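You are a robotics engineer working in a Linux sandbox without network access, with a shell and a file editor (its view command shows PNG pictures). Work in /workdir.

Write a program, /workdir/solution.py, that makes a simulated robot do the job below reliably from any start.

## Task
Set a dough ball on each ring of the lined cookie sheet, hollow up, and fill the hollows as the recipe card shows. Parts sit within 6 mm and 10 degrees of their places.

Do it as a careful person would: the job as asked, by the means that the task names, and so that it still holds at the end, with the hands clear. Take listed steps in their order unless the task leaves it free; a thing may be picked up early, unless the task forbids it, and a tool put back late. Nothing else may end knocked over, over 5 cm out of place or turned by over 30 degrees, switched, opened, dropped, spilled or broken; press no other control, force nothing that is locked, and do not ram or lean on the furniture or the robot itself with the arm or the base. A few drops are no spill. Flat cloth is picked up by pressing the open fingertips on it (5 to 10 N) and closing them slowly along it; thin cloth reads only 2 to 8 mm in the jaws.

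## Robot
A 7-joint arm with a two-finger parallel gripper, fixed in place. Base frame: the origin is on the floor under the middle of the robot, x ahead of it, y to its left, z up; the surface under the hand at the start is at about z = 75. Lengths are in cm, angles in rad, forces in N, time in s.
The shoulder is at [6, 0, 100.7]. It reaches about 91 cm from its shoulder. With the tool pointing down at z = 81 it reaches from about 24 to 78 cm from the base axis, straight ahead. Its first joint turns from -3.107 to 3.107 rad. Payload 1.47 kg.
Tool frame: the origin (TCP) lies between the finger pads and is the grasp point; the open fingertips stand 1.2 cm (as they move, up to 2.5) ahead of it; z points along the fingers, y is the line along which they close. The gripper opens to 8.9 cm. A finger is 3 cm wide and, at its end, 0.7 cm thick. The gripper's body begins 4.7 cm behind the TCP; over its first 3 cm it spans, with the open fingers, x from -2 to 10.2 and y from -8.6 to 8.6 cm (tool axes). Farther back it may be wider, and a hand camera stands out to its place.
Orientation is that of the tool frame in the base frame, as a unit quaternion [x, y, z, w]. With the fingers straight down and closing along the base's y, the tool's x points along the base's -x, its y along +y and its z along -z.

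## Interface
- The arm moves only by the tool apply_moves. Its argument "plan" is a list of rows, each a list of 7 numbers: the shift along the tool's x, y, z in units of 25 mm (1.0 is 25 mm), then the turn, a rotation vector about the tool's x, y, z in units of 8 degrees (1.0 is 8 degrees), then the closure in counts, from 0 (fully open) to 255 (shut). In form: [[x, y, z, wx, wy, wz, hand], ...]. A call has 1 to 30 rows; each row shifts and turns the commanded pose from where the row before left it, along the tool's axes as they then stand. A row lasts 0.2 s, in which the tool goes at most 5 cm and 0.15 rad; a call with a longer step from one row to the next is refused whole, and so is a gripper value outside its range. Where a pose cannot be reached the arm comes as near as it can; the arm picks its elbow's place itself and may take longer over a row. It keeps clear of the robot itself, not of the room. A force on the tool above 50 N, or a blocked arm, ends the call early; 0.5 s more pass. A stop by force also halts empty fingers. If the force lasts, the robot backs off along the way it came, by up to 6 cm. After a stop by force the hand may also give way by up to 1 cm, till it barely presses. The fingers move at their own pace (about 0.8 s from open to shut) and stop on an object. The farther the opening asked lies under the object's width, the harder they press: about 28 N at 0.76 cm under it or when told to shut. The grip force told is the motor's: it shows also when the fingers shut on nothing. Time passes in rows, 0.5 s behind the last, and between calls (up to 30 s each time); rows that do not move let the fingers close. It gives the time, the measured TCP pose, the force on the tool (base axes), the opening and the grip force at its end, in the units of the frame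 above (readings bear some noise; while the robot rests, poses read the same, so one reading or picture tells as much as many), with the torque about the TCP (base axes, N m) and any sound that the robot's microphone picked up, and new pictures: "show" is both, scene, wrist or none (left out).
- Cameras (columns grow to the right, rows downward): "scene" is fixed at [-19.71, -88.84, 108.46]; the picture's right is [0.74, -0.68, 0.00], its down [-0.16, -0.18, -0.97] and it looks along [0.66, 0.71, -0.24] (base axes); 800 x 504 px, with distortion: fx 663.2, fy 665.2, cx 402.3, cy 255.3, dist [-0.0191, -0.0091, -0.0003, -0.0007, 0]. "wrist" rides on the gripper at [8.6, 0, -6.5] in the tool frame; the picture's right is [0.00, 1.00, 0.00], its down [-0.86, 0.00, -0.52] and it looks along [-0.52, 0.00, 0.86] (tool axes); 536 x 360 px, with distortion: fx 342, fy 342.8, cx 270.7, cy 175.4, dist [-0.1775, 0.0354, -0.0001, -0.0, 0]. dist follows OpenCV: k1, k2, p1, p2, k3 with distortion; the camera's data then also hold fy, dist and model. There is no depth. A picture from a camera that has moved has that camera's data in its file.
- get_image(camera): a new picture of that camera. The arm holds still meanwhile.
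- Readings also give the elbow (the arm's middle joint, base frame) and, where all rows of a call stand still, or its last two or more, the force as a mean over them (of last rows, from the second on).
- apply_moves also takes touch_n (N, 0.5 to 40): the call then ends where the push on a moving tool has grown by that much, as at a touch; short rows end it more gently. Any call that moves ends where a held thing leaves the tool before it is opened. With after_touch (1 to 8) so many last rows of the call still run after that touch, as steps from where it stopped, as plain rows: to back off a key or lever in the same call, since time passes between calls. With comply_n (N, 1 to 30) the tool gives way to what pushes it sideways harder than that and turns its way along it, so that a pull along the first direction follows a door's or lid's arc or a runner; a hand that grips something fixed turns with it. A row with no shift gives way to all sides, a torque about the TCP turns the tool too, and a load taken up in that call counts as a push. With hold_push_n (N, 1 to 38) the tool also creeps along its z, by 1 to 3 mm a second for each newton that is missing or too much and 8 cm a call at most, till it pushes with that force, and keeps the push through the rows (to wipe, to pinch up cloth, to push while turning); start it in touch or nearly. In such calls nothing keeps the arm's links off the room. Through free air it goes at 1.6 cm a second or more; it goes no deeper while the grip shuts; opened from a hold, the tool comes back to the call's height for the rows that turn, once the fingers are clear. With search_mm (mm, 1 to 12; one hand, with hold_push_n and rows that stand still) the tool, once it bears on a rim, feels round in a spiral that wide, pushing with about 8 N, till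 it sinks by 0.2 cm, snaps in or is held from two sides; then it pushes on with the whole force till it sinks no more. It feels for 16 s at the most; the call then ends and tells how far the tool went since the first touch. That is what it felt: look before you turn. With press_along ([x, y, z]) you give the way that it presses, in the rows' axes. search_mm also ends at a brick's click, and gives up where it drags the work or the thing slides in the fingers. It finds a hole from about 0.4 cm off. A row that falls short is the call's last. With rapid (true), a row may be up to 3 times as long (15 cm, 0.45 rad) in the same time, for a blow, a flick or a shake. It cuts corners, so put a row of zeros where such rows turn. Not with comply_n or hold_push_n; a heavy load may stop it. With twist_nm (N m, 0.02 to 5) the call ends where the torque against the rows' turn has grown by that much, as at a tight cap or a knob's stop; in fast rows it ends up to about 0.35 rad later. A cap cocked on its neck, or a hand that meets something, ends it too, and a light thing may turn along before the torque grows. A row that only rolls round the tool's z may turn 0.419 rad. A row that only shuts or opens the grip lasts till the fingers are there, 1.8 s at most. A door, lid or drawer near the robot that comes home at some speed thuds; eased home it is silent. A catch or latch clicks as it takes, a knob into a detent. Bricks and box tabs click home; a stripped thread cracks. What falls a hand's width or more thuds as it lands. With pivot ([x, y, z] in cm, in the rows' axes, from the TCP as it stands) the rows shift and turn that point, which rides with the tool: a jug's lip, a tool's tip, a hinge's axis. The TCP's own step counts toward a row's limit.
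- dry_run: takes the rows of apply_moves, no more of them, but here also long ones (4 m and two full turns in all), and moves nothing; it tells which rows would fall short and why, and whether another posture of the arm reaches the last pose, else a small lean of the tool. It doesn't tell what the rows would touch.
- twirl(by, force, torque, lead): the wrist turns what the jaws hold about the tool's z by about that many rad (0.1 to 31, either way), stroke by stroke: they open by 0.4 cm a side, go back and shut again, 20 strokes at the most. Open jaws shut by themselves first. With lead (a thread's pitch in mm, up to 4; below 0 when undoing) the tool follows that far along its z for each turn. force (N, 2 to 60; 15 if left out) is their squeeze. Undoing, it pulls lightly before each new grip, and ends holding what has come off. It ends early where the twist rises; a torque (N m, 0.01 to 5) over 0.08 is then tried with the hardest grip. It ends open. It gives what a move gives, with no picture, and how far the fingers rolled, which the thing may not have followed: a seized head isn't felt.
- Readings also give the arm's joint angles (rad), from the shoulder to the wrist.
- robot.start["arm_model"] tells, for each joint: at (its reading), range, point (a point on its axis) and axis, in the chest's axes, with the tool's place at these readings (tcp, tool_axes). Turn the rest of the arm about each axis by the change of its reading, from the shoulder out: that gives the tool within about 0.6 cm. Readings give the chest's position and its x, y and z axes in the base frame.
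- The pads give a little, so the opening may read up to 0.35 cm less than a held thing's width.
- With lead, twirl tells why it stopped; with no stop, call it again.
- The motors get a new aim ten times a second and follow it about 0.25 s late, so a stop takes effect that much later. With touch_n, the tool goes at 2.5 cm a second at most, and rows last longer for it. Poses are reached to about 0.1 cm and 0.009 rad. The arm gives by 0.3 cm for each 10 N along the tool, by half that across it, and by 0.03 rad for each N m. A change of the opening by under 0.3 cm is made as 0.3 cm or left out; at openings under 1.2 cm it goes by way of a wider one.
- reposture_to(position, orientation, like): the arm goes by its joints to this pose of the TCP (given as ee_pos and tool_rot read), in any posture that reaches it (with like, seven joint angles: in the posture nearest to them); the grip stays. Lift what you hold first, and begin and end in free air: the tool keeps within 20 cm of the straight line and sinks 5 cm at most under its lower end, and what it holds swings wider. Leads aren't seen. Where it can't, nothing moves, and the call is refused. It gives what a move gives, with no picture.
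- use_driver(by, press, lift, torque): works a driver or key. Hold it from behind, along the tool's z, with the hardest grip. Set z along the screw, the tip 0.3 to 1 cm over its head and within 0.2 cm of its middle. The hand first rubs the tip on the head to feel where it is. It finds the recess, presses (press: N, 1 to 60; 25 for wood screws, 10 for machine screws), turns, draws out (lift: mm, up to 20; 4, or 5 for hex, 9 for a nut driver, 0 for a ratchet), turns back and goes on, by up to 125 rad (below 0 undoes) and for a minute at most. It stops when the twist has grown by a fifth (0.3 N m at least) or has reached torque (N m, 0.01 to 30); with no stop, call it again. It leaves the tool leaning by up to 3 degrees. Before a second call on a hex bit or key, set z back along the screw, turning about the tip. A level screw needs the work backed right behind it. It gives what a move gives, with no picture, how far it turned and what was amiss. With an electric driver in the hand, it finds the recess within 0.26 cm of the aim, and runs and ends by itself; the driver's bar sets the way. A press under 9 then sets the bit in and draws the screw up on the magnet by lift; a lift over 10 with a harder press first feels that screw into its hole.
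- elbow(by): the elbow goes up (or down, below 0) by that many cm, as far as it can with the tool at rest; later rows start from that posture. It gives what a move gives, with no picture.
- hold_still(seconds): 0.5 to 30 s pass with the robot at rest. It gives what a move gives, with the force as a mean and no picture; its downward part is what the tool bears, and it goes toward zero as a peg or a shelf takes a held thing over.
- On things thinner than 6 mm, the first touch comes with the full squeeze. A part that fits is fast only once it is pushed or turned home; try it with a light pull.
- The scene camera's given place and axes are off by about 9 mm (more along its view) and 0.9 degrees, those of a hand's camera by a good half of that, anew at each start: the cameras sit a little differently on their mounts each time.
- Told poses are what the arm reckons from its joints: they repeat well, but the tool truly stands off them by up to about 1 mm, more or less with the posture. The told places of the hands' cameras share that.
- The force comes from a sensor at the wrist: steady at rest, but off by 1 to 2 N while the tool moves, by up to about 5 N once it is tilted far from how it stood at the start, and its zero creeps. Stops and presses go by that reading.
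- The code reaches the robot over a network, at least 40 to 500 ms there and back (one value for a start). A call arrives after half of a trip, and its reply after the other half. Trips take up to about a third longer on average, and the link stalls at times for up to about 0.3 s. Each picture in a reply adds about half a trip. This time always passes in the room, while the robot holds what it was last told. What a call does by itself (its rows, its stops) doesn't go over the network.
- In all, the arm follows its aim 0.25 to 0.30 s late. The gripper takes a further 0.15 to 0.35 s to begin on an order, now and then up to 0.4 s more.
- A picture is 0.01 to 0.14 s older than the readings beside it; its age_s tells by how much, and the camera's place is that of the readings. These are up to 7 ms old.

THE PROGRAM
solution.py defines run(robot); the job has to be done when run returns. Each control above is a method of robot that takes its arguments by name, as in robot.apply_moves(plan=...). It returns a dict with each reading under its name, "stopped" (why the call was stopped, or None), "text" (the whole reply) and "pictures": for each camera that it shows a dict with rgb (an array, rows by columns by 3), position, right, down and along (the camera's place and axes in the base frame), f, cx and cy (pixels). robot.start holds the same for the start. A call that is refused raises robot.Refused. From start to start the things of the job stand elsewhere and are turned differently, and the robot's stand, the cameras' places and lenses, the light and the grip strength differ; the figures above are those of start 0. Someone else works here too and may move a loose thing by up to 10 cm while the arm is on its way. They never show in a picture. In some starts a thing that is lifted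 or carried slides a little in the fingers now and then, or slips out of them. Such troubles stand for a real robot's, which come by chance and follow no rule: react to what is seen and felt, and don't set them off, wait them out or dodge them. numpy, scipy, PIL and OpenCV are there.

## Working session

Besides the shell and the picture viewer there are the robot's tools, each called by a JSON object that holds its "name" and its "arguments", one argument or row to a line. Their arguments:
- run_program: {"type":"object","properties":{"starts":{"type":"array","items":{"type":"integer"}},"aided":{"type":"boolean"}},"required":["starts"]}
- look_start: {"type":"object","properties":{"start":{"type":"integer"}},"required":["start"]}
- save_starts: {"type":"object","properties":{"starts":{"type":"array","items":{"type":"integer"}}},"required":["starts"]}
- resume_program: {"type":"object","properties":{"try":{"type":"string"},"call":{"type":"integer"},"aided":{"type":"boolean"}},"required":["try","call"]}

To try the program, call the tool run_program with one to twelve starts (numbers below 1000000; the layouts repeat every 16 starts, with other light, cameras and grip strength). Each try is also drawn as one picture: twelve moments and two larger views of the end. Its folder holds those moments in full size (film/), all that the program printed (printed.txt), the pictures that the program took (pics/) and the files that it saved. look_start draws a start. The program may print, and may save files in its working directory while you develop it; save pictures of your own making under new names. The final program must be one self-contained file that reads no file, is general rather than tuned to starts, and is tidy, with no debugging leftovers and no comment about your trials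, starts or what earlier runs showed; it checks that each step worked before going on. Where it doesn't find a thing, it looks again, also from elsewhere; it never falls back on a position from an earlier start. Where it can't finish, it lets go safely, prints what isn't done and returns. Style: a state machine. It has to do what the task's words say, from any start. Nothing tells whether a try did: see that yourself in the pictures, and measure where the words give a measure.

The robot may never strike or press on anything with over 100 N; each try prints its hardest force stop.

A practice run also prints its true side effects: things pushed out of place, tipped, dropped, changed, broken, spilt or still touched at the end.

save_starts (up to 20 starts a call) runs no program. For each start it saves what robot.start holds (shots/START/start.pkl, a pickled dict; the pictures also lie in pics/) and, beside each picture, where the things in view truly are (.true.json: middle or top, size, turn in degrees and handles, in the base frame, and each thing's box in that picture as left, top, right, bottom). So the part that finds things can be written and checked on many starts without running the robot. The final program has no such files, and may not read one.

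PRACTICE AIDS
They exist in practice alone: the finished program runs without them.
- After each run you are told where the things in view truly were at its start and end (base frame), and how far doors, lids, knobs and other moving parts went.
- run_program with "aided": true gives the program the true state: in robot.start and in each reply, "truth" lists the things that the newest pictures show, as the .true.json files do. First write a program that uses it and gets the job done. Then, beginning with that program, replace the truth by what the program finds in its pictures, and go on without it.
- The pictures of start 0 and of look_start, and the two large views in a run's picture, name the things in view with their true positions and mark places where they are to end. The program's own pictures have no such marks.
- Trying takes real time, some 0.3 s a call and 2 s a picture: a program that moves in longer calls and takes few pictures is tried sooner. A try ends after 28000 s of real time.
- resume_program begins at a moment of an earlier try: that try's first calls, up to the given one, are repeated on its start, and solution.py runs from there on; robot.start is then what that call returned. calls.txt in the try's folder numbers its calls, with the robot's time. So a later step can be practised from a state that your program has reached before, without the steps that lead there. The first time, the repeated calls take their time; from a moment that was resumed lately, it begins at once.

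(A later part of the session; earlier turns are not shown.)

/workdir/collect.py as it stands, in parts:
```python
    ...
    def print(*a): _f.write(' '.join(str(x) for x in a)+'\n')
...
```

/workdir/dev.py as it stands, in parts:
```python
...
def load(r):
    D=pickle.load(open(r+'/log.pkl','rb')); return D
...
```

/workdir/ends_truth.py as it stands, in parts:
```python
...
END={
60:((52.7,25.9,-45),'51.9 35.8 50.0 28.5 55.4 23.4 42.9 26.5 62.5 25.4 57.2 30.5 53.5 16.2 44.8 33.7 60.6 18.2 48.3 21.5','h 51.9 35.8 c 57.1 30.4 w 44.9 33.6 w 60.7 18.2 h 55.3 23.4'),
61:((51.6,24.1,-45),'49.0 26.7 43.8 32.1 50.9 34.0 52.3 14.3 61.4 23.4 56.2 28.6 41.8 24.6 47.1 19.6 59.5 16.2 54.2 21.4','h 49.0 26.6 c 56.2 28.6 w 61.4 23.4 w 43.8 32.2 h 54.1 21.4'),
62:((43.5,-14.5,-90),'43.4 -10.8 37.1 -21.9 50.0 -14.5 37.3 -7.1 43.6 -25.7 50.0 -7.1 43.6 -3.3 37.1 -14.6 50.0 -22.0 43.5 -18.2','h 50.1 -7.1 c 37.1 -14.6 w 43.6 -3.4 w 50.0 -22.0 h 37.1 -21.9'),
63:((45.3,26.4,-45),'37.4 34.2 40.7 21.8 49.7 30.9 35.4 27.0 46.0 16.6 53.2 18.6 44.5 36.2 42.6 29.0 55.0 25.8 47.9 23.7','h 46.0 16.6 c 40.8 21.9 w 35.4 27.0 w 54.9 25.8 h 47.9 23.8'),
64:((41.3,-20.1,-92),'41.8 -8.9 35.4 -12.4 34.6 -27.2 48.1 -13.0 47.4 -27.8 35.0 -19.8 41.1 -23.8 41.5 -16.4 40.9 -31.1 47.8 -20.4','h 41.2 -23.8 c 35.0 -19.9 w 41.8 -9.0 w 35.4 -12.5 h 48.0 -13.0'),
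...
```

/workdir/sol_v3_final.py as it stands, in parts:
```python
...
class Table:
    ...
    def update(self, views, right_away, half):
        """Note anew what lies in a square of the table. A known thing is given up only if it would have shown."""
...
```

{"name": "run_program", "arguments": {
  "starts": [68,69,70,71,72,73,74,75]
}}

```text
start 68: the program ran to its end; ended at 2192 s after 909 calls; force stops 0; side effects: none; picture: runs/037_start68/film.png
truly, at the start (base frame, cm): lined cookie sheet middle [49.3, 28.1, 75.7], turned -43.0 degrees; thumbprint dough ball middle [10.1, 52.1, 77.2], turned -46.0 degrees; thumbprint dough ball middle [10.8, 44.6, 76.7], turned -59.0 degrees; thumbprint dough ball middle [19.6, 42.2, 77.2], turned 48.0 degrees; thumbprint dough ball middle [16.9, 65.6, 76.7], turned -146.0 degrees; thumbprint dough ball middle [22.9, 33.2, 76.9], turned -151.0 degrees; thumbprint dough ball middle [37.3, 46.5, 77.2], turned -137.0 degrees; thumbprint dough ball middle [24.6, 47.0, 77.2], turned -124.0 degrees; thumbprint dough ball middle [27.7, 60.4, 76.7], turned 22.0 degrees; thumbprint dough ball middle [32.3, 41.8, 77.2], turned 4.0 degrees; thumbprint dough ball middle [29.6, 51.7, 77.2], turned 17.0 degrees; hazelnut middle [61.3, 11.7, 76.6], turned 64.0 degrees; candied cherry middle [52.7, 7.9, 75.8], turned -140.0 degrees; white chocolate drop middle [66.9, 15.6, 75.8], turned 134.0 degrees; white chocolate drop middle [78.4, -0.5, 75.8], turned -72.0 degrees; hazelnut middle [67.3, -1.8, 76.6], turned 112.0 degrees
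truly, at the end (base frame, cm): lined cookie sheet middle [49.3, 28.1, 75.7], turned -43.0 degrees; thumbprint dough ball middle [39.6, 28.6, 76.6], turned -82.0 degrees; thumbprint dough ball middle [48.4, 37.9, 76.6], turned 102.0 degrees; thumbprint dough ball middle [45.0, 23.6, 76.6], turned 25.0 degrees; thumbprint dough ball middle [41.3, 35.8, 76.6], turned -144.0 degrees; thumbprint dough ball middle [50.2, 18.3, 76.6], turned -27.0 degrees; thumbprint dough ball middle [57.5, 20.5, 76.6], turned -139.0 degrees; thumbprint dough ball middle [53.8, 32.7, 76.6], turned 148.0 degrees; thumbprint dough ball middle [46.5, 30.7, 76.6], turned -6.0 degrees; thumbprint dough ball middle [59.2, 27.6, 76.6], turned -74.0 degrees; thumbprint dough ball middle [52.0, 25.6, 76.6], turned 17.0 degrees; hazelnut middle [46.6, 30.6, 78.0], turned 62.0 degrees; candied cherry middle [53.8, 32.7, 78.0], turned 23.0 degrees; white chocolate drop middle [39.6, 28.5, 78.0], turned 123.0 degrees; white chocolate drop middle [41.3, 35.9, 78.0], turned -84.0 degrees; hazelnut middle [52.0, 25.5, 78.0], turned 113.0 degrees

start 69: the program ran to its end; ended at 1324 s after 601 calls; force stops 0; side effects: none; picture: runs/037_start69/film.png
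truly, at the start (base frame, cm): lined cookie sheet middle [48.1, 27.6, 75.7], turned -45.0 degrees; thumbprint dough ball middle [33.0, 51.3, 77.2], turned 21.0 degrees; thumbprint dough ball middle [7.2, 48.4, 76.8], turned -3.0 degrees; thumbprint dough ball middle [19.8, 41.8, 77.2], turned 49.0 degrees; thumbprint dough ball middle [18.6, 54.3, 77.2], turned 136.0 degrees; thumbprint dough ball middle [24.5, 33.2, 77.2], turned -24.0 degrees; thumbprint dough ball middle [25.9, 57.4, 77.2], turned 149.0 degrees; thumbprint dough ball middle [25.3, 48.2, 77.2], turned -13.0 degrees; thumbprint dough ball middle [20.4, 63.7, 77.2], turned 29.0 degrees; thumbprint dough ball middle [31.7, 43.4, 77.2], turned 41.0 degrees; thumbprint dough ball middle [12.7, 58.6, 77.2], turned 114.0 degrees; hazelnut middle [52.2, 5.1, 75.8], turned 23.0 degrees; candied cherry middle [73.8, 1.8, 76.6], turned -38.0 degrees; white chocolate drop middle [63.0, 7.6, 76.6], turned 87.0 degrees; white chocolate drop middle [78.5, 8.3, 75.8], turned 123.0 degrees; hazelnut middle [64.1, 13.8, 76.6], turned -171.0 degrees
truly, at the end (base frame, cm): lined cookie sheet middle [48.1, 27.6, 75.7], turned -45.0 degrees; thumbprint dough ball middle [48.8, 17.8, 76.6], turned 4.0 degrees; thumbprint dough ball middle [47.6, 37.4, 76.6], turned -46.0 degrees; thumbprint dough ball middle [52.6, 32.2, 76.6], turned -26.0 degrees; thumbprint dough ball middle [45.5, 30.2, 76.6], turned 137.0 degrees; thumbprint dough ball middle [57.9, 26.9, 76.6], turned -61.0 degrees; thumbprint dough ball middle [43.6, 23.0, 76.6], turned 124.0 degrees; thumbprint dough ball middle [50.7, 25.1, 76.6], turned -13.0 degrees; thumbprint dough ball middle [38.4, 28.2, 76.6], turned -3.0 degrees; thumbprint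 dough ball middle [55.9, 20.0, 76.6], turned 47.0 degrees; thumbprint dough ball middle [40.3, 35.5, 76.6], turned 114.0 degrees; hazelnut middle [47.6, 37.5, 78.0], turned -70.0 degrees; candied cherry middle [43.6, 22.9, 78.0], turned -40.0 degrees; white chocolate drop middle [38.4, 28.2, 78.0], turned 85.0 degrees; white chocolate drop middle [40.3, 35.5, 78.0], turned 41.0 degrees; hazelnut middle [50.7, 24.9, 78.0], turned -160.0 degrees

start 70: the program ran to its end; ended at 1552 s after 636 calls; force stops 0; side effects: none; picture: runs/037_start70/film.png
truly, at the start (base frame, cm): lined cookie sheet middle [44.3, -25.0, 75.7], turned -90.0 degrees; thumbprint dough ball middle [29.3, 21.9, 76.9], turned -160.0 degrees; thumbprint dough ball middle [33.7, 12.0, 77.2], turned -41.0 degrees; thumbprint dough ball middle [33.9, 5.1, 77.2], turned 6.0 degrees; thumbprint dough ball middle [40.3, 19.1, 77.2], turned 53.0 degrees; thumbprint dough ball middle [33.5, -4.2, 77.2], turned -165.0 degrees; thumbprint dough ball middle [40.6, 12.2, 77.2], turned 147.0 degrees; thumbprint dough ball middle [40.8, 5.3, 77.2], turned -166.0 degrees; thumbprint dough ball middle [47.1, 19.1, 77.2], turned 100.0 degrees; thumbprint dough ball middle [47.4, -4.0, 77.2], turned 70.0 degrees; thumbprint dough ball middle [48.1, 3.2, 77.2], turned -70.0 degrees; hazelnut middle [33.8, -51.7, 76.6], turned 136.0 degrees; candied cherry middle [35.7, -66.1, 75.8], turned -152.0 degrees; white chocolate drop middle [48.3, -65.2, 75.8], turned -22.0 degrees; white chocolate drop middle [41.5, -61.4, 76.6], turned 13.0 degrees; hazelnut middle [47.8, -51.5, 75.7], turned -64.0 degrees
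truly, at the end (base frame, cm): lined cookie sheet middle [44.3, -25.0, 75.7], turned -90.0 degrees; thumbprint dough ball middle [44.3, -13.9, 76.6], turned 9.0 degrees; thumbprint dough ball middle [44.3, -21.4, 76.6], turned -42.0 degrees; thumbprint dough ball middle [50.7, -25.0, 76.6], turned -65.0 degrees; thumbprint dough ball middle [50.6, -17.7, 76.6], turned 26.0 degrees; thumbprint dough ball middle [50.6, -32.4, 76.6], turned 163.0 degrees; thumbprint dough ball middle [37.8, -25.0, 76.6], turned 130.0 degrees; thumbprint dough ball middle [44.3, -28.7, 76.6], turned -164.0 degrees; thumbprint dough ball middle [37.9, -17.6, 76.6], turned 80.0 degrees; thumbprint dough ball middle [44.3, -36.1, 76.6], turned 90.0 degrees; thumbprint dough ball middle [37.8, -32.4, 76.6], turned -75.0 degrees; hazelnut middle [44.2, -28.7, 78.0], turned 139.0 degrees; candied cherry middle [50.9, -25.0, 78.0], turned 164.0 degrees; white chocolate drop middle [44.3, -13.8, 78.0], turned -24.0 degrees; white chocolate drop middle [50.8, -32.4, 78.0], turned -46.0 degrees; hazelnut middle [50.8, -17.8, 78.0], turned -46.0 degrees

start 71: the program ran to its end; ended at 1514 s after 759 calls; force stops 0; side effects: none; picture: runs/037_start71/film.png
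truly, at the start (base frame, cm): lined cookie sheet middle [40.6, -25.4, 75.7], turned -94.0 degrees; thumbprint dough ball middle [30.8, 17.8, 77.2], turned -120.0 degrees; thumbprint dough ball middle [49.5, 19.4, 77.2], turned 167.0 degrees; thumbprint dough ball middle [32.7, 9.4, 77.2], turned -123.0 degrees; thumbprint dough ball middle [41.5, 21.9, 77.2], turned 91.0 degrees; thumbprint dough ball middle [30.8, 1.5, 77.2], turned 120.0 degrees; thumbprint dough ball middle [40.0, 4.7, 77.2], turned -90.0 degrees; thumbprint dough ball middle [50.7, -3.5, 76.8], turned -165.0 degrees; thumbprint dough ball middle [46.8, 11.5, 77.2], turned -123.0 degrees; thumbprint dough ball middle [39.5, -2.1, 77.2], turned -76.0 degrees; thumbprint dough ball middle [46.6, 4.6, 77.2], turned -29.0 degrees; hazelnut middle [31.9, -52.9, 76.6], turned -50.0 degrees; candied cherry middle [26.9, -45.8, 75.8], turned 80.0 degrees; white chocolate drop middle [51.4, -60.7, 75.8], turned -63.0 degrees; white chocolate drop middle [42.9, -47.9, 76.6], turned 15.0 degrees; hazelnut middle [42.6, -65.7, 75.8], turned 111.0 degrees
truly, at the end (base frame, cm): lined cookie sheet middle [40.6, -25.4, 75.7], turned -94.0 degrees; thumbprint dough ball middle [47.5, -18.4, 76.6], turned -157.0 degrees; thumbprint dough ball middle [34.7, -17.6, 76.6], turned 144.0 degrees; thumbprint dough ball middle [47.0, -25.7, 76.6], turned -143.0 degrees; thumbprint dough ball middle [41.3, -14.2, 76.6], turned 92.0 degrees; thumbprint dough ball middle [46.6, -33.1, 76.6], turned 115.0 degrees; thumbprint dough ball middle [40.4, -29.0, 76.6], turned -93.0 degrees; thumbprint dough ball middle [33.6, -32.4, 76.6], turned -165.0 degrees; thumbprint dough ball middle [40.8, -21.7, 76.6], turned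 -125.0 degrees; thumbprint dough ball middle [39.9, -36.4, 76.6], turned -55.0 degrees; thumbprint dough ball middle [34.3, -24.9, 76.6], turned -35.0 degrees; hazelnut middle [40.7, -21.7, 78.0], turned -47.0 degrees; candied cherry middle [47.0, -25.7, 78.0], turned -31.0 degrees; white chocolate drop middle [41.3, -14.2, 78.0], turned 94.0 degrees; white chocolate drop middle [34.7, -17.5, 78.0], turned 9.0 degrees; hazelnut middle [47.6, -18.2, 78.0], turned 65.0 degrees

start 72: the program ran to its end; ended at 2117 s after 900 calls; force stops 0; side effects: none; picture: runs/037_start72/film.png
truly, at the start (base frame, cm): lined cookie sheet middle [55.1, 27.6, 75.7], turned -45.0 degrees; thumbprint dough ball middle [10.4, 52.1, 76.5], turned -12.0 degrees; thumbprint dough ball middle [22.0, 46.7, 77.2], turned 2.0 degrees; thumbprint dough ball middle [45.2, 49.0, 76.8], turned -99.0 degrees; thumbprint dough ball middle [22.0, 56.5, 77.2], turned 96.0 degrees; thumbprint dough ball middle [25.2, 37.6, 76.8], turned -121.0 degrees; thumbprint dough ball middle [34.3, 60.8, 76.6], turned -125.0 degrees; thumbprint dough ball middle [33.0, 36.1, 77.2], turned -142.0 degrees; thumbprint dough ball middle [25.1, 66.0, 76.9], turned 52.0 degrees; thumbprint dough ball middle [36.6, 41.8, 77.2], turned -29.0 degrees; thumbprint dough ball middle [36.6, 51.6, 77.2], turned 18.0 degrees; hazelnut middle [59.6, 7.3, 75.7], turned 49.0 degrees; candied cherry middle [65.8, -5.4, 75.8], turned 174.0 degrees; white chocolate drop middle [82.0, -7.1, 75.8], turned 32.0 degrees; white chocolate drop middle [77.7, 12.1, 75.8], turned 80.0 degrees; hazelnut middle [69.3, -7.9, 75.7], turned 5.0 degrees
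truly, at the end (base frame, cm): lined cookie sheet middle [55.1, 27.6, 75.7], turned -45.0 degrees; thumbprint dough ball middle [47.1, 35.5, 76.6], turned -33.0 degrees; thumbprint dough ball middle [50.5, 22.9, 76.6], turned -23.0 degrees; thumbprint dough ball middle [55.8, 17.8, 76.6], turned -104.0 degrees; thumbprint dough ball middle [54.4, 37.4, 76.6], turned 153.0 degrees; thumbprint dough ball middle [59.6, 32.1, 76.6], turned -145.0 degrees; thumbprint dough ball middle [52.2, 30.2, 76.6], turned -157.0 degrees; thumbprint dough ball middle [64.8, 26.8, 76.6], turned -148.0 degrees; thumbprint dough ball middle [45.4, 28.3, 76.6], turned 163.0 degrees; thumbprint dough ball middle [63.0, 19.6, 76.6], turned -18.0 degrees; thumbprint dough ball middle [57.7, 24.9, 76.6], turned 17.0 degrees; hazelnut middle [54.5, 37.5, 78.0], turned 53.0 degrees; candied cherry middle [59.7, 32.2, 78.0], turned -106.0 degrees; white chocolate drop middle [62.9, 19.8, 78.0], turned 8.0 degrees; white chocolate drop middle [64.8, 26.6, 78.0], turned 85.0 degrees; hazelnut middle [52.4, 30.3, 78.0], turned -172.0 degrees

start 73: the program ran to its end; ended at 1547 s after 712 calls; force stops 0; side effects: none; picture: runs/037_start73/film.png
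truly, at the start (base frame, cm): lined cookie sheet middle [43.5, -9.5, 75.7], turned -90.0 degrees; thumbprint dough ball middle [29.4, 36.0, 76.7], turned 78.0 degrees; thumbprint dough ball middle [30.2, 28.9, 76.9], turned 42.0 degrees; thumbprint dough ball middle [34.5, 17.4, 77.2], turned 166.0 degrees; thumbprint dough ball middle [39.9, 29.1, 77.2], turned -179.0 degrees; thumbprint dough ball middle [43.7, 37.3, 77.2], turned -147.0 degrees; thumbprint dough ball middle [48.2, 19.1, 77.2], turned -8.0 degrees; thumbprint dough ball middle [52.1, 27.4, 76.8], turned 103.0 degrees; thumbprint dough ball middle [52.1, 35.2, 76.8], turned 12.0 degrees; thumbprint dough ball middle [41.1, 14.7, 77.2], turned -74.0 degrees; thumbprint dough ball middle [47.9, 12.8, 77.2], turned -100.0 degrees; hazelnut middle [46.9, -37.6, 76.6], turned -88.0 degrees; candied cherry middle [30.3, -28.0, 75.8], turned 12.0 degrees; white chocolate drop middle [43.4, -27.9, 75.8], turned -162.0 degrees; white chocolate drop middle [36.5, -28.2, 75.8], turned -69.0 degrees; hazelnut middle [32.6, -50.8, 75.8], turned 34.0 degrees
truly, at the end (base frame, cm): lined cookie sheet middle [43.5, -9.5, 75.7], turned -90.0 degrees; thumbprint dough ball middle [43.5, 1.5, 76.6], turned 41.0 degrees; thumbprint dough ball middle [43.4, -5.8, 76.6], turned -163.0 degrees; thumbprint dough ball middle [43.5, -13.2, 76.6], turned 166.0 degrees; thumbprint dough ball middle [49.9, -9.5, 76.6], turned -13.0 degrees; thumbprint dough ball middle [49.8, -2.0, 76.6], turned -7.0 degrees; thumbprint dough ball middle [37.0, -16.9, 76.6], turned -30.0 degrees; thumbprint dough ball middle [37.1, -9.5, 76.6], turned -38.0 degrees; thumbprint dough ball middle [37.1, -2.1, 76.6], turned -15.0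 degrees; thumbprint dough ball middle [49.9, -16.9, 76.6], turned -108.0 degrees; thumbprint dough ball middle [43.4, -20.6, 76.6], turned -87.0 degrees; hazelnut middle [43.5, -13.2, 78.0], turned -91.0 degrees; candied cherry middle [49.8, -9.6, 78.0], turned -72.0 degrees; white chocolate drop middle [43.4, 1.5, 78.0], turned 29.0 degrees; white chocolate drop middle [43.5, -20.7, 78.0], turned -67.0 degrees; hazelnut middle [49.7, -2.1, 78.0], turned -3.0 degrees

start 74: the program ran to its end; ended at 1125 s after 519 calls; force stops 0; side effects: none; picture: runs/037_start74/film.png
truly, at the start (base frame, cm): lined cookie sheet middle [51.7, 22.6, 75.7], turned -48.0 degrees; thumbprint dough ball middle [32.1, 51.7, 77.2], turned -50.0 degrees; thumbprint dough ball middle [38.1, 44.2, 77.2], turned 150.0 degrees; thumbprint dough ball middle [20.7, 39.7, 77.2], turned 45.0 degrees; thumbprint dough ball middle [14.5, 44.1, 77.2], turned -41.0 degrees; thumbprint dough ball middle [26.7, 31.4, 77.2], turned 119.0 degrees; thumbprint dough ball middle [9.4, 50.3, 77.2], turned -159.0 degrees; thumbprint dough ball middle [25.8, 44.2, 77.2], turned -127.0 degrees; thumbprint dough ball middle [19.1, 59.1, 77.2], turned 32.0 degrees; thumbprint dough ball middle [33.2, 38.9, 77.2], turned -10.0 degrees; thumbprint dough ball middle [23.1, 64.2, 76.8], turned -143.0 degrees; hazelnut middle [66.3, -7.0, 76.6], turned 80.0 degrees; candied cherry middle [75.4, -4.6, 76.6], turned 41.0 degrees; white chocolate drop middle [59.8, 3.4, 76.6], turned 98.0 degrees; white chocolate drop middle [69.2, -2.8, 76.6], turned 0.0 degrees; hazelnut middle [79.9, -0.1, 76.6], turned 121.0 degrees
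truly, at the end (base frame, cm): lined cookie sheet middle [51.7, 22.6, 75.7], turned -48.0 degrees; thumbprint dough ball middle [46.7, 18.3, 76.6], turned -76.0 degrees; thumbprint dough ball middle [51.8, 12.8, 76.6], turned 117.0 degrees; thumbprint dough ball middle [56.4, 27.0, 76.6], turned 17.0 degrees; thumbprint dough ball middle [49.2, 25.5, 76.6], turned -39.0 degrees; thumbprint dough ball middle [61.3, 21.5, 76.6], turned 103.0 degrees; thumbprint dough ball middle [44.2, 30.9, 76.6], turned -161.0 degrees; thumbprint dough ball middle [54.1, 19.9, 76.6], turned -129.0 degrees; thumbprint dough ball middle [41.8, 23.7, 76.6], turned -4.0 degrees; thumbprint dough ball middle [59.0, 14.5, 76.6], turned 0.0 degrees; thumbprint dough ball middle [51.5, 32.4, 76.6], turned -171.0 degrees; hazelnut middle [54.1, 19.9, 78.0], turned 81.0 degrees; candied cherry middle [46.8, 18.4, 78.0], turned 47.0 degrees; white chocolate drop middle [59.0, 14.5, 78.0], turned 98.0 degrees; white chocolate drop middle [61.2, 21.4, 78.0], turned 10.0 degrees; hazelnut middle [51.7, 12.9, 78.0], turned 141.0 degrees

start 75: the program ran to its end; ended at 1302 s after 598 calls; force stops 0; side effects: none; picture: runs/037_start75/film.png
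truly, at the start (base frame, cm): lined cookie sheet middle [48.1, 20.5, 75.7], turned -45.0 degrees; thumbprint dough ball middle [7.4, 45.3, 77.2], turned -43.0 degrees; thumbprint dough ball middle [12.5, 40.6, 77.2], turned 4.0 degrees; thumbprint dough ball middle [34.4, 39.6, 77.2], turned -111.0 degrees; thumbprint dough ball middle [12.2, 50.3, 77.2], turned 98.0 degrees; thumbprint dough ball middle [22.2, 27.4, 77.2], turned 178.0 degrees; thumbprint dough ball middle [18.8, 60.5, 76.6], turned -33.0 degrees; thumbprint dough ball middle [20.0, 38.8, 77.2], turned 134.0 degrees; thumbprint dough ball middle [21.2, 52.9, 77.2], turned 173.0 degrees; thumbprint dough ball middle [27.2, 36.1, 77.2], turned -27.0 degrees; thumbprint dough ball middle [29.3, 46.5, 77.2], turned 129.0 degrees; hazelnut middle [66.3, -16.7, 76.6], turned -9.0 degrees; candied cherry middle [56.8, -3.1, 76.6], turned 50.0 degrees; white chocolate drop middle [57.9, 4.2, 75.8], turned 164.0 degrees; white chocolate drop middle [64.9, 10.5, 75.8], turned 107.0 degrees; hazelnut middle [52.4, -1.5, 75.8], turned -151.0 degrees
truly, at the end (base frame, cm): lined cookie sheet middle [48.1, 20.5, 75.7], turned -45.0 degrees; thumbprint dough ball middle [38.3, 21.4, 76.6], turned -84.0 degrees; thumbprint dough ball middle [43.4, 16.0, 76.6], turned -34.0 degrees; thumbprint dough ball middle [55.9, 12.6, 76.6], turned -96.0 degrees; thumbprint dough ball middle [47.3, 30.2, 76.6], turned 59.0 degrees; thumbprint dough ball middle [48.7, 10.7, 76.6], turned 166.0 degrees; thumbprint dough ball middle [40.4, 28.4, 76.6], turned -62.0 degrees; thumbprint dough ball middle [52.6, 24.9, 76.6], turned 110.0 degrees; thumbprint dough ball middle [45.5, 23.2, 76.6], turned 177.0 degrees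; thumbprint dough ball middle [57.8, 19.8, 76.6], turned -62.0 degrees; thumbprint dough ball middle [50.6, 17.9, 76.6], turned 128.0 degrees; hazelnut middle [48.8, 10.7, 78.0], turned -14.0 degrees; candied cherry middle [52.5, 25.0, 78.0], turned 6.0 degrees; white chocolate drop middle [56.0, 12.6, 78.0], turned 169.0 degrees; white chocolate drop middle [40.4, 28.4, 78.0], turned 114.0 degrees; hazelnut middle [47.2, 30.3, 78.0], turned 161.0 degrees
```

```bash
cd /workdir && cmp solution.py sol_v3_final.py && echo unchanged; for r in runs/037_*; do echo $r $(wc -c < $r/printed.txt); done
cat >> ends_truth.py <<'P'
END.update({
68:((49.3,28.1,-43),'39.6 28.6 48.4 37.9 45.0 23.6 41.3 35.8 50.2 18.3 57.5 20.5 53.8 32.7 46.5 30.7 59.2 27.6 52.0 25.6','h 46.6 30.6 c 53.8 32.7 w 39.6 28.5 w 41.3 35.9 h 52.0 25.5'),
69:((48.1,27.6,-45),'48.8 17.8 47.6 37.4 52.6 32.2 45.5 30.2 57.9 26.9 43.6 23.0 50.7 25.1 38.4 28.2 55.9 20.0 40.3 35.5','h 47.6 37.5 c 43.6 22.9 w 38.4 28.2 w 40.3 35.5 h 50.7 24.9'),
70:((44.3,-25.0,-90),'44.3 -13.9 44.3 -21.4 50.7 -25.0 50.6 -17.7 50.6 -32.4 37.8 -25.0 44.3 -28.7 37.9 -17.6 44.3 -36.1 37.8 -32.4','h 44.2 -28.7 c 50.9 -25.0 w 44.3 -13.8 w 50.8 -32.4 h 50.8 -17.8'),
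71:((40.6,-25.4,-94),'47.5 -18.4 34.7 -17.6 47.0 -25.7 41.3 -14.2 46.6 -33.1 40.4 -29.0 33.6 -32.4 40.8 -21.7 39.9 -36.4 34.3 -24.9','h 40.7 -21.7 c 47.0 -25.7 w 41.3 -14.2 w 34.7 -17.5 h 47.6 -18.2'),
72:((55.1,27.6,-45),'47.1 35.5 50.5 22.9 55.8 17.8 54.4 37.4 59.6 32.1 52.2 30.2 64.8 26.8 45.4 28.3 63.0 19.6 57.7 24.9','h 54.5 37.5 c 59.7 32.2 w 62.9 19.8 w 64.8 26.6 h 52.4 30.3'),
73:((43.5,-9.5,-90),'43.5 1.5 43.4 -5.8 43.5 -13.2 49.9 -9.5 49.8 -2.0 37.0 -16.9 37.1 -9.5 37.1 -2.1 49.9 -16.9 43.4 -20.6','h 43.5 -13.2 c 49.8 -9.6 w 43.4 1.5 w 43.5 -20.7 h 49.7 -2.1'),
74:((51.7,22.6,-48),'46.7 18.3 51.8 12.8 56.4 27.0 49.2 25.5 61.3 21.5 44.2 30.9 54.1 19.9 41.8 23.7 59.0 14.5 51.5 32.4','h 54.1 19.9 c 46.8 18.4 w 59.0 14.5 w 61.2 21.4 h 51.7 12.9'),
75:((48.1,20.5,-45),'38.3 21.4 43.4 16.0 55.9 12.6 47.3 30.2 48.7 10.7 40.4 28.4 52.6 24.9 45.5 23.2 57.8 19.8 50.6 17.9','h 48.8 10.7 c 52.5 25.0 w 56.0 12.6 w 40.4 28.4 h 47.2 30.3'),
})
P
timeout 560 python evalu.py 037
```

```text
unchanged
runs/037_start68 0
runs/037_start69 0
runs/037_start70 0
runs/037_start71 0
runs/037_start72 0
runs/037_start73 0
runs/037_start74 0
runs/037_start75 0
68 ball off 0.20 listed fill off 0.26 True | seen hcwwhhwwch True off 0.20 tilt 0 0 looks [1, 2, 1, 1, 1, 1, 1, 2, 2, 1]
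69 ball off 0.25 listed fill off 0.24 True | seen hcwwhhwwch True off 0.32 tilt 0 0 looks [1, 1, 1, 2, 1, 1, 1, 1, 1, 1]
70 ball off 0.15 listed fill off 0.22 True | seen hcwwhhwwch True off 0.24 tilt 0 0 looks [1, 1, 1, 1, 1, 1, 1, 1, 1, 1]
71 ball off 0.18 listed fill off 0.28 True | seen hcwwhhwwch True off 0.26 tilt 0 0 looks [1, 2, 1, 2, 1, 1, 1, 1, 2, 1]
72 ball off 0.28 listed fill off 0.31 True | seen hcwwhhwwch True off 0.29 tilt 0 0 looks [2, 2, 1, 1, 2, 1, 2, 1, 1, 1]
73 ball off 0.15 listed fill off 0.21 True | seen hcwwhhwwch True off 0.19 tilt 0 0 looks [1, 1, 1, 2, 2, 1, 1, 1, 1, 1]
74 ball off 0.24 listed fill off 0.21 True | seen hcwwhhwwch True off 0.21 tilt 0 0 looks [1, 1, 1, 1, 1, 1, 1, 1, 1, 1]
75 ball off 0.20 listed fill off 0.20 True | seen hcwwhhwwch True off 0.23 tilt 0 0 looks [1, 1, 1, 1, 1, 2, 1, 1, 1, 1]
```

View /workdir/v.png

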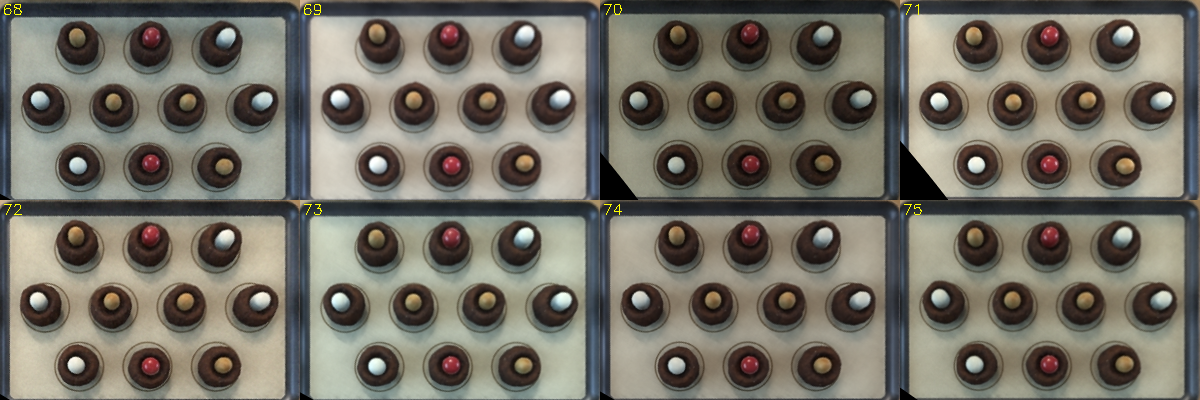

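View /workdir/v2.png

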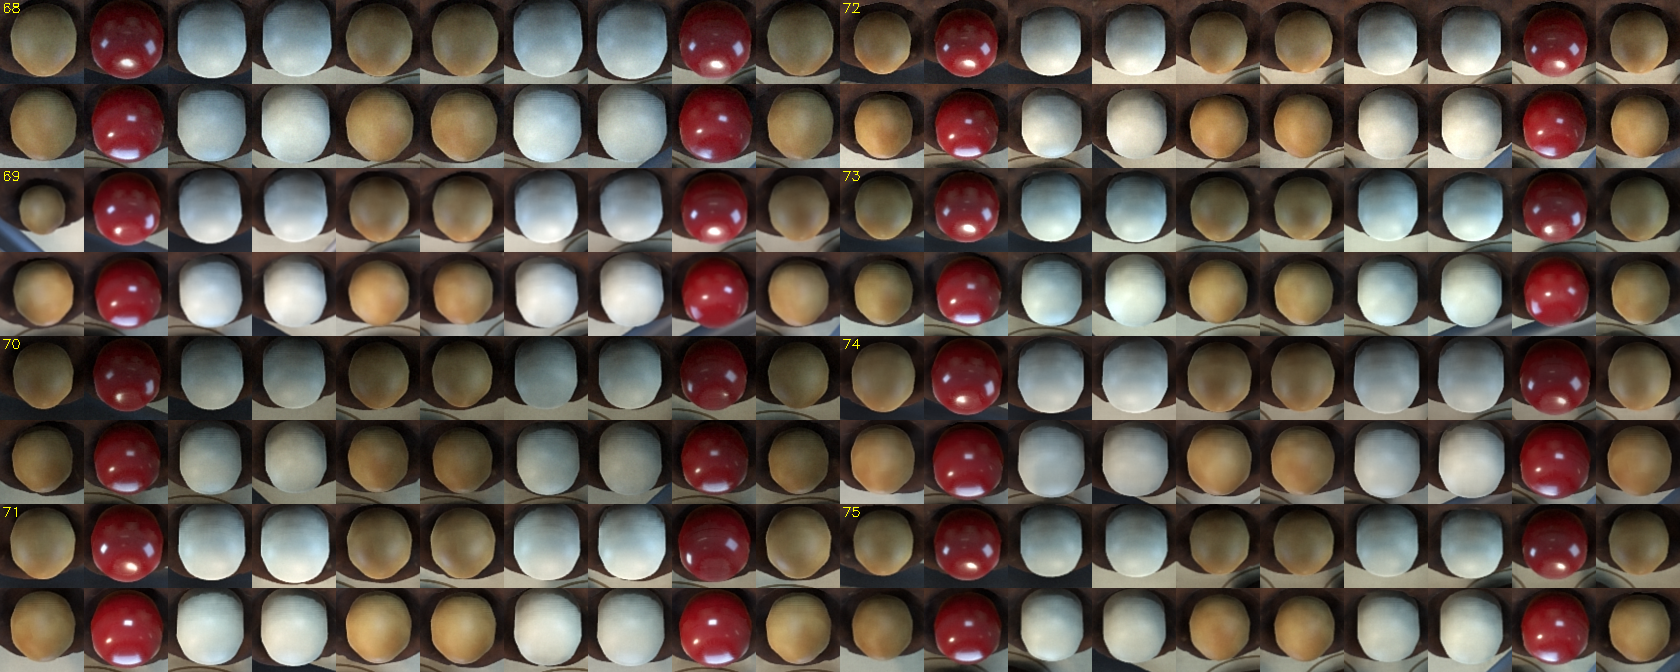

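```bash
cd /workdir && cat > t.py <<'P'
import json,glob,os,numpy as np
for r in sorted(glob.glob('runs/03[67]_*')):
    F=sorted(glob.glob(r+'/pics/*_wrist.json'),key=lambda s:int(os.path.basename(s).split('_')[0]))[1:]
    z=np.array([json.load(open(f))['position'][2] for f in F]); hi=''.join('H' if v>99 else '.' for v in z[9:])
    import re
    runs=[(m.start()+9,len(m.group())) for m in re.finditer('H{4,}',hi)]
    print(r,len(F),'wide looks',runs,'extra scans',round(sum(n for _,n in runs)/5)-4)
P
python t.py
```

```text
runs/036_start60 128 wide looks [(9, 15), (25, 5), (123, 5)] extra scans 1
runs/036_start61 166 wide looks [(9, 15), (161, 5)] extra scans 0
runs/036_start62 156 wide looks [(9, 15), (43, 5), (151, 5)] extra scans 1
runs/036_start63 155 wide looks [(9, 15), (150, 5)] extra scans 0
runs/036_start64 141 wide looks [(9, 15), (136, 5)] extra scans 0
runs/036_start65 139 wide looks [(9, 15), (134, 5)] extra scans 0
runs/036_start66 185 wide looks [(9, 15), (88, 5), (110, 5), (180, 5)] extra scans 2
runs/036_start67 173 wide looks [(9, 15), (168, 5)] extra scans 0
runs/037_start68 199 wide looks [(9, 15), (25, 5), (31, 5), (61, 5), (194, 5)] extra scans 3
runs/037_start69 141 wide looks [(9, 15), (34, 5), (136, 5)] extra scans 1
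runs/037_start70 144 wide looks [(9, 15), (34, 5), (139, 5)] extra scans 1
runs/037_start71 175 wide looks [(16, 16), (170, 5)] extra scans 0
runs/037_start72 202 wide looks [(9, 15), (82, 5), (197, 5)] extra scans 1
runs/037_start73 157 wide looks [(9, 15), (152, 5)] extra scans 0
runs/037_start74 122 wide looks [(9, 15), (117, 5)] extra scans 0
runs/037_start75 135 wide looks [(9, 15), (130, 5)] extra scans 0
```

```bash
cd /workdir && cat > t.py <<'P'
import json,glob,os,numpy as np,cv2
EV={'036_start60':[25],'036_start62':[43],'036_start66':[88,110],'037_start68':[25,31,61],'037_start69':[34],'037_start70':[34],'037_start72':[82]}
rows=[]
for r,ev in EV.items():
    F=sorted(glob.glob('runs/%s/pics/*_wrist.png'%r),key=lambda s:int(os.path.basename(s).split('_')[0]))[1:]
    calls=[l.split() for l in open('runs/%s/calls.txt'%r)]; G=[int(c[0]) for c in calls if c[-1]=='get_image']
    for i in ev:
        print(r,i,'calls between pictures',[G[k]-G[k-1]-1 for k in (i-2,i-1,i)],'cam z',[json.load(open(F[k][:-4]+'.json'))['position'][2] for k in (i-2,i-1)])
        ims=[cv2.resize(cv2.imread(F[k]),(268,180),interpolation=cv2.INTER_AREA) for k in (i-2,i-1,i)]
        im=np.hstack(ims); cv2.putText(im,r[9:]+' #%d'%i,(3,14),0,.5,(0,255,255),1); rows.append(im)
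cv2.imwrite('v.png',np.hstack([np.vstack(rows[:5]),np.vstack(rows[5:])]))
P
python t.py
```

```text
036_start60 25 calls between pictures [1, 1, 2] cam z [101.9, 91.36]
036_start62 43 calls between pictures [6, 1, 12] cam z [91.05, 91.33]
036_start66 88 calls between pictures [3, 3, 12] cam z [84.1, 92.72]
036_start66 110 calls between pictures [2, 2, 1] cam z [82.78, 91.86]
037_start68 25 calls between pictures [1, 1, 17] cam z [101.89, 91.31]
037_start68 31 calls between pictures [1, 1, 20] cam z [101.95, 91.37]
037_start68 61 calls between pictures [6, 1, 12] cam z [91.04, 90.99]
037_start69 34 calls between pictures [6, 1, 12] cam z [90.98, 91.45]
037_start70 34 calls between pictures [6, 1, 20] cam z [91.01, 91.38]
037_start72 82 calls between pictures [6, 1, 2] cam z [92.41, 90.38]
```

View /workdir/v.png

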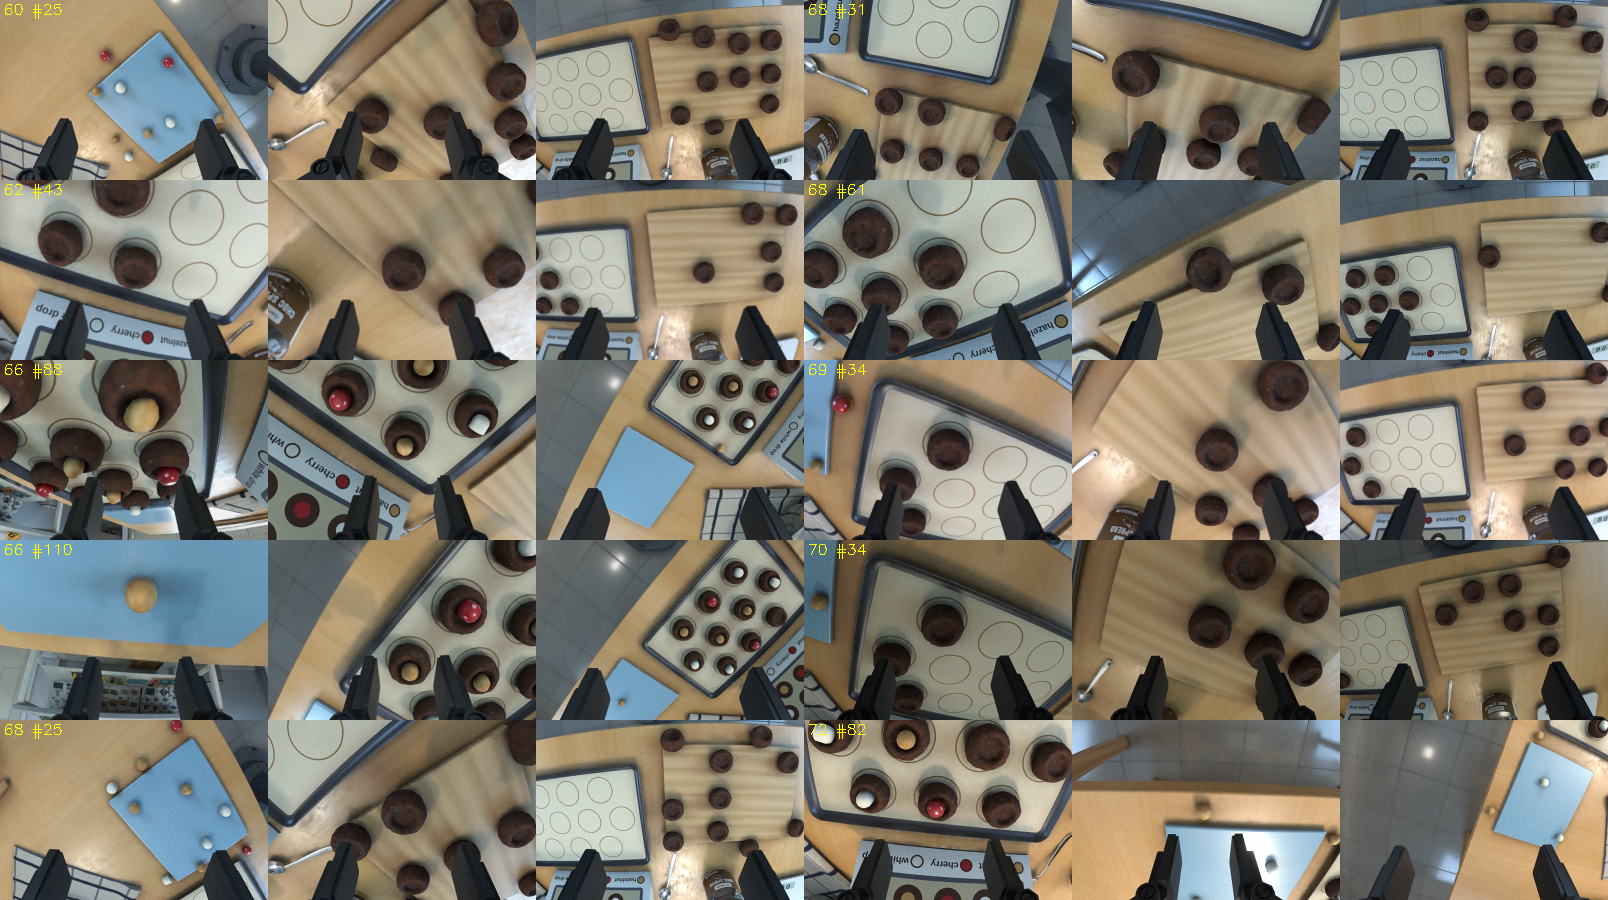

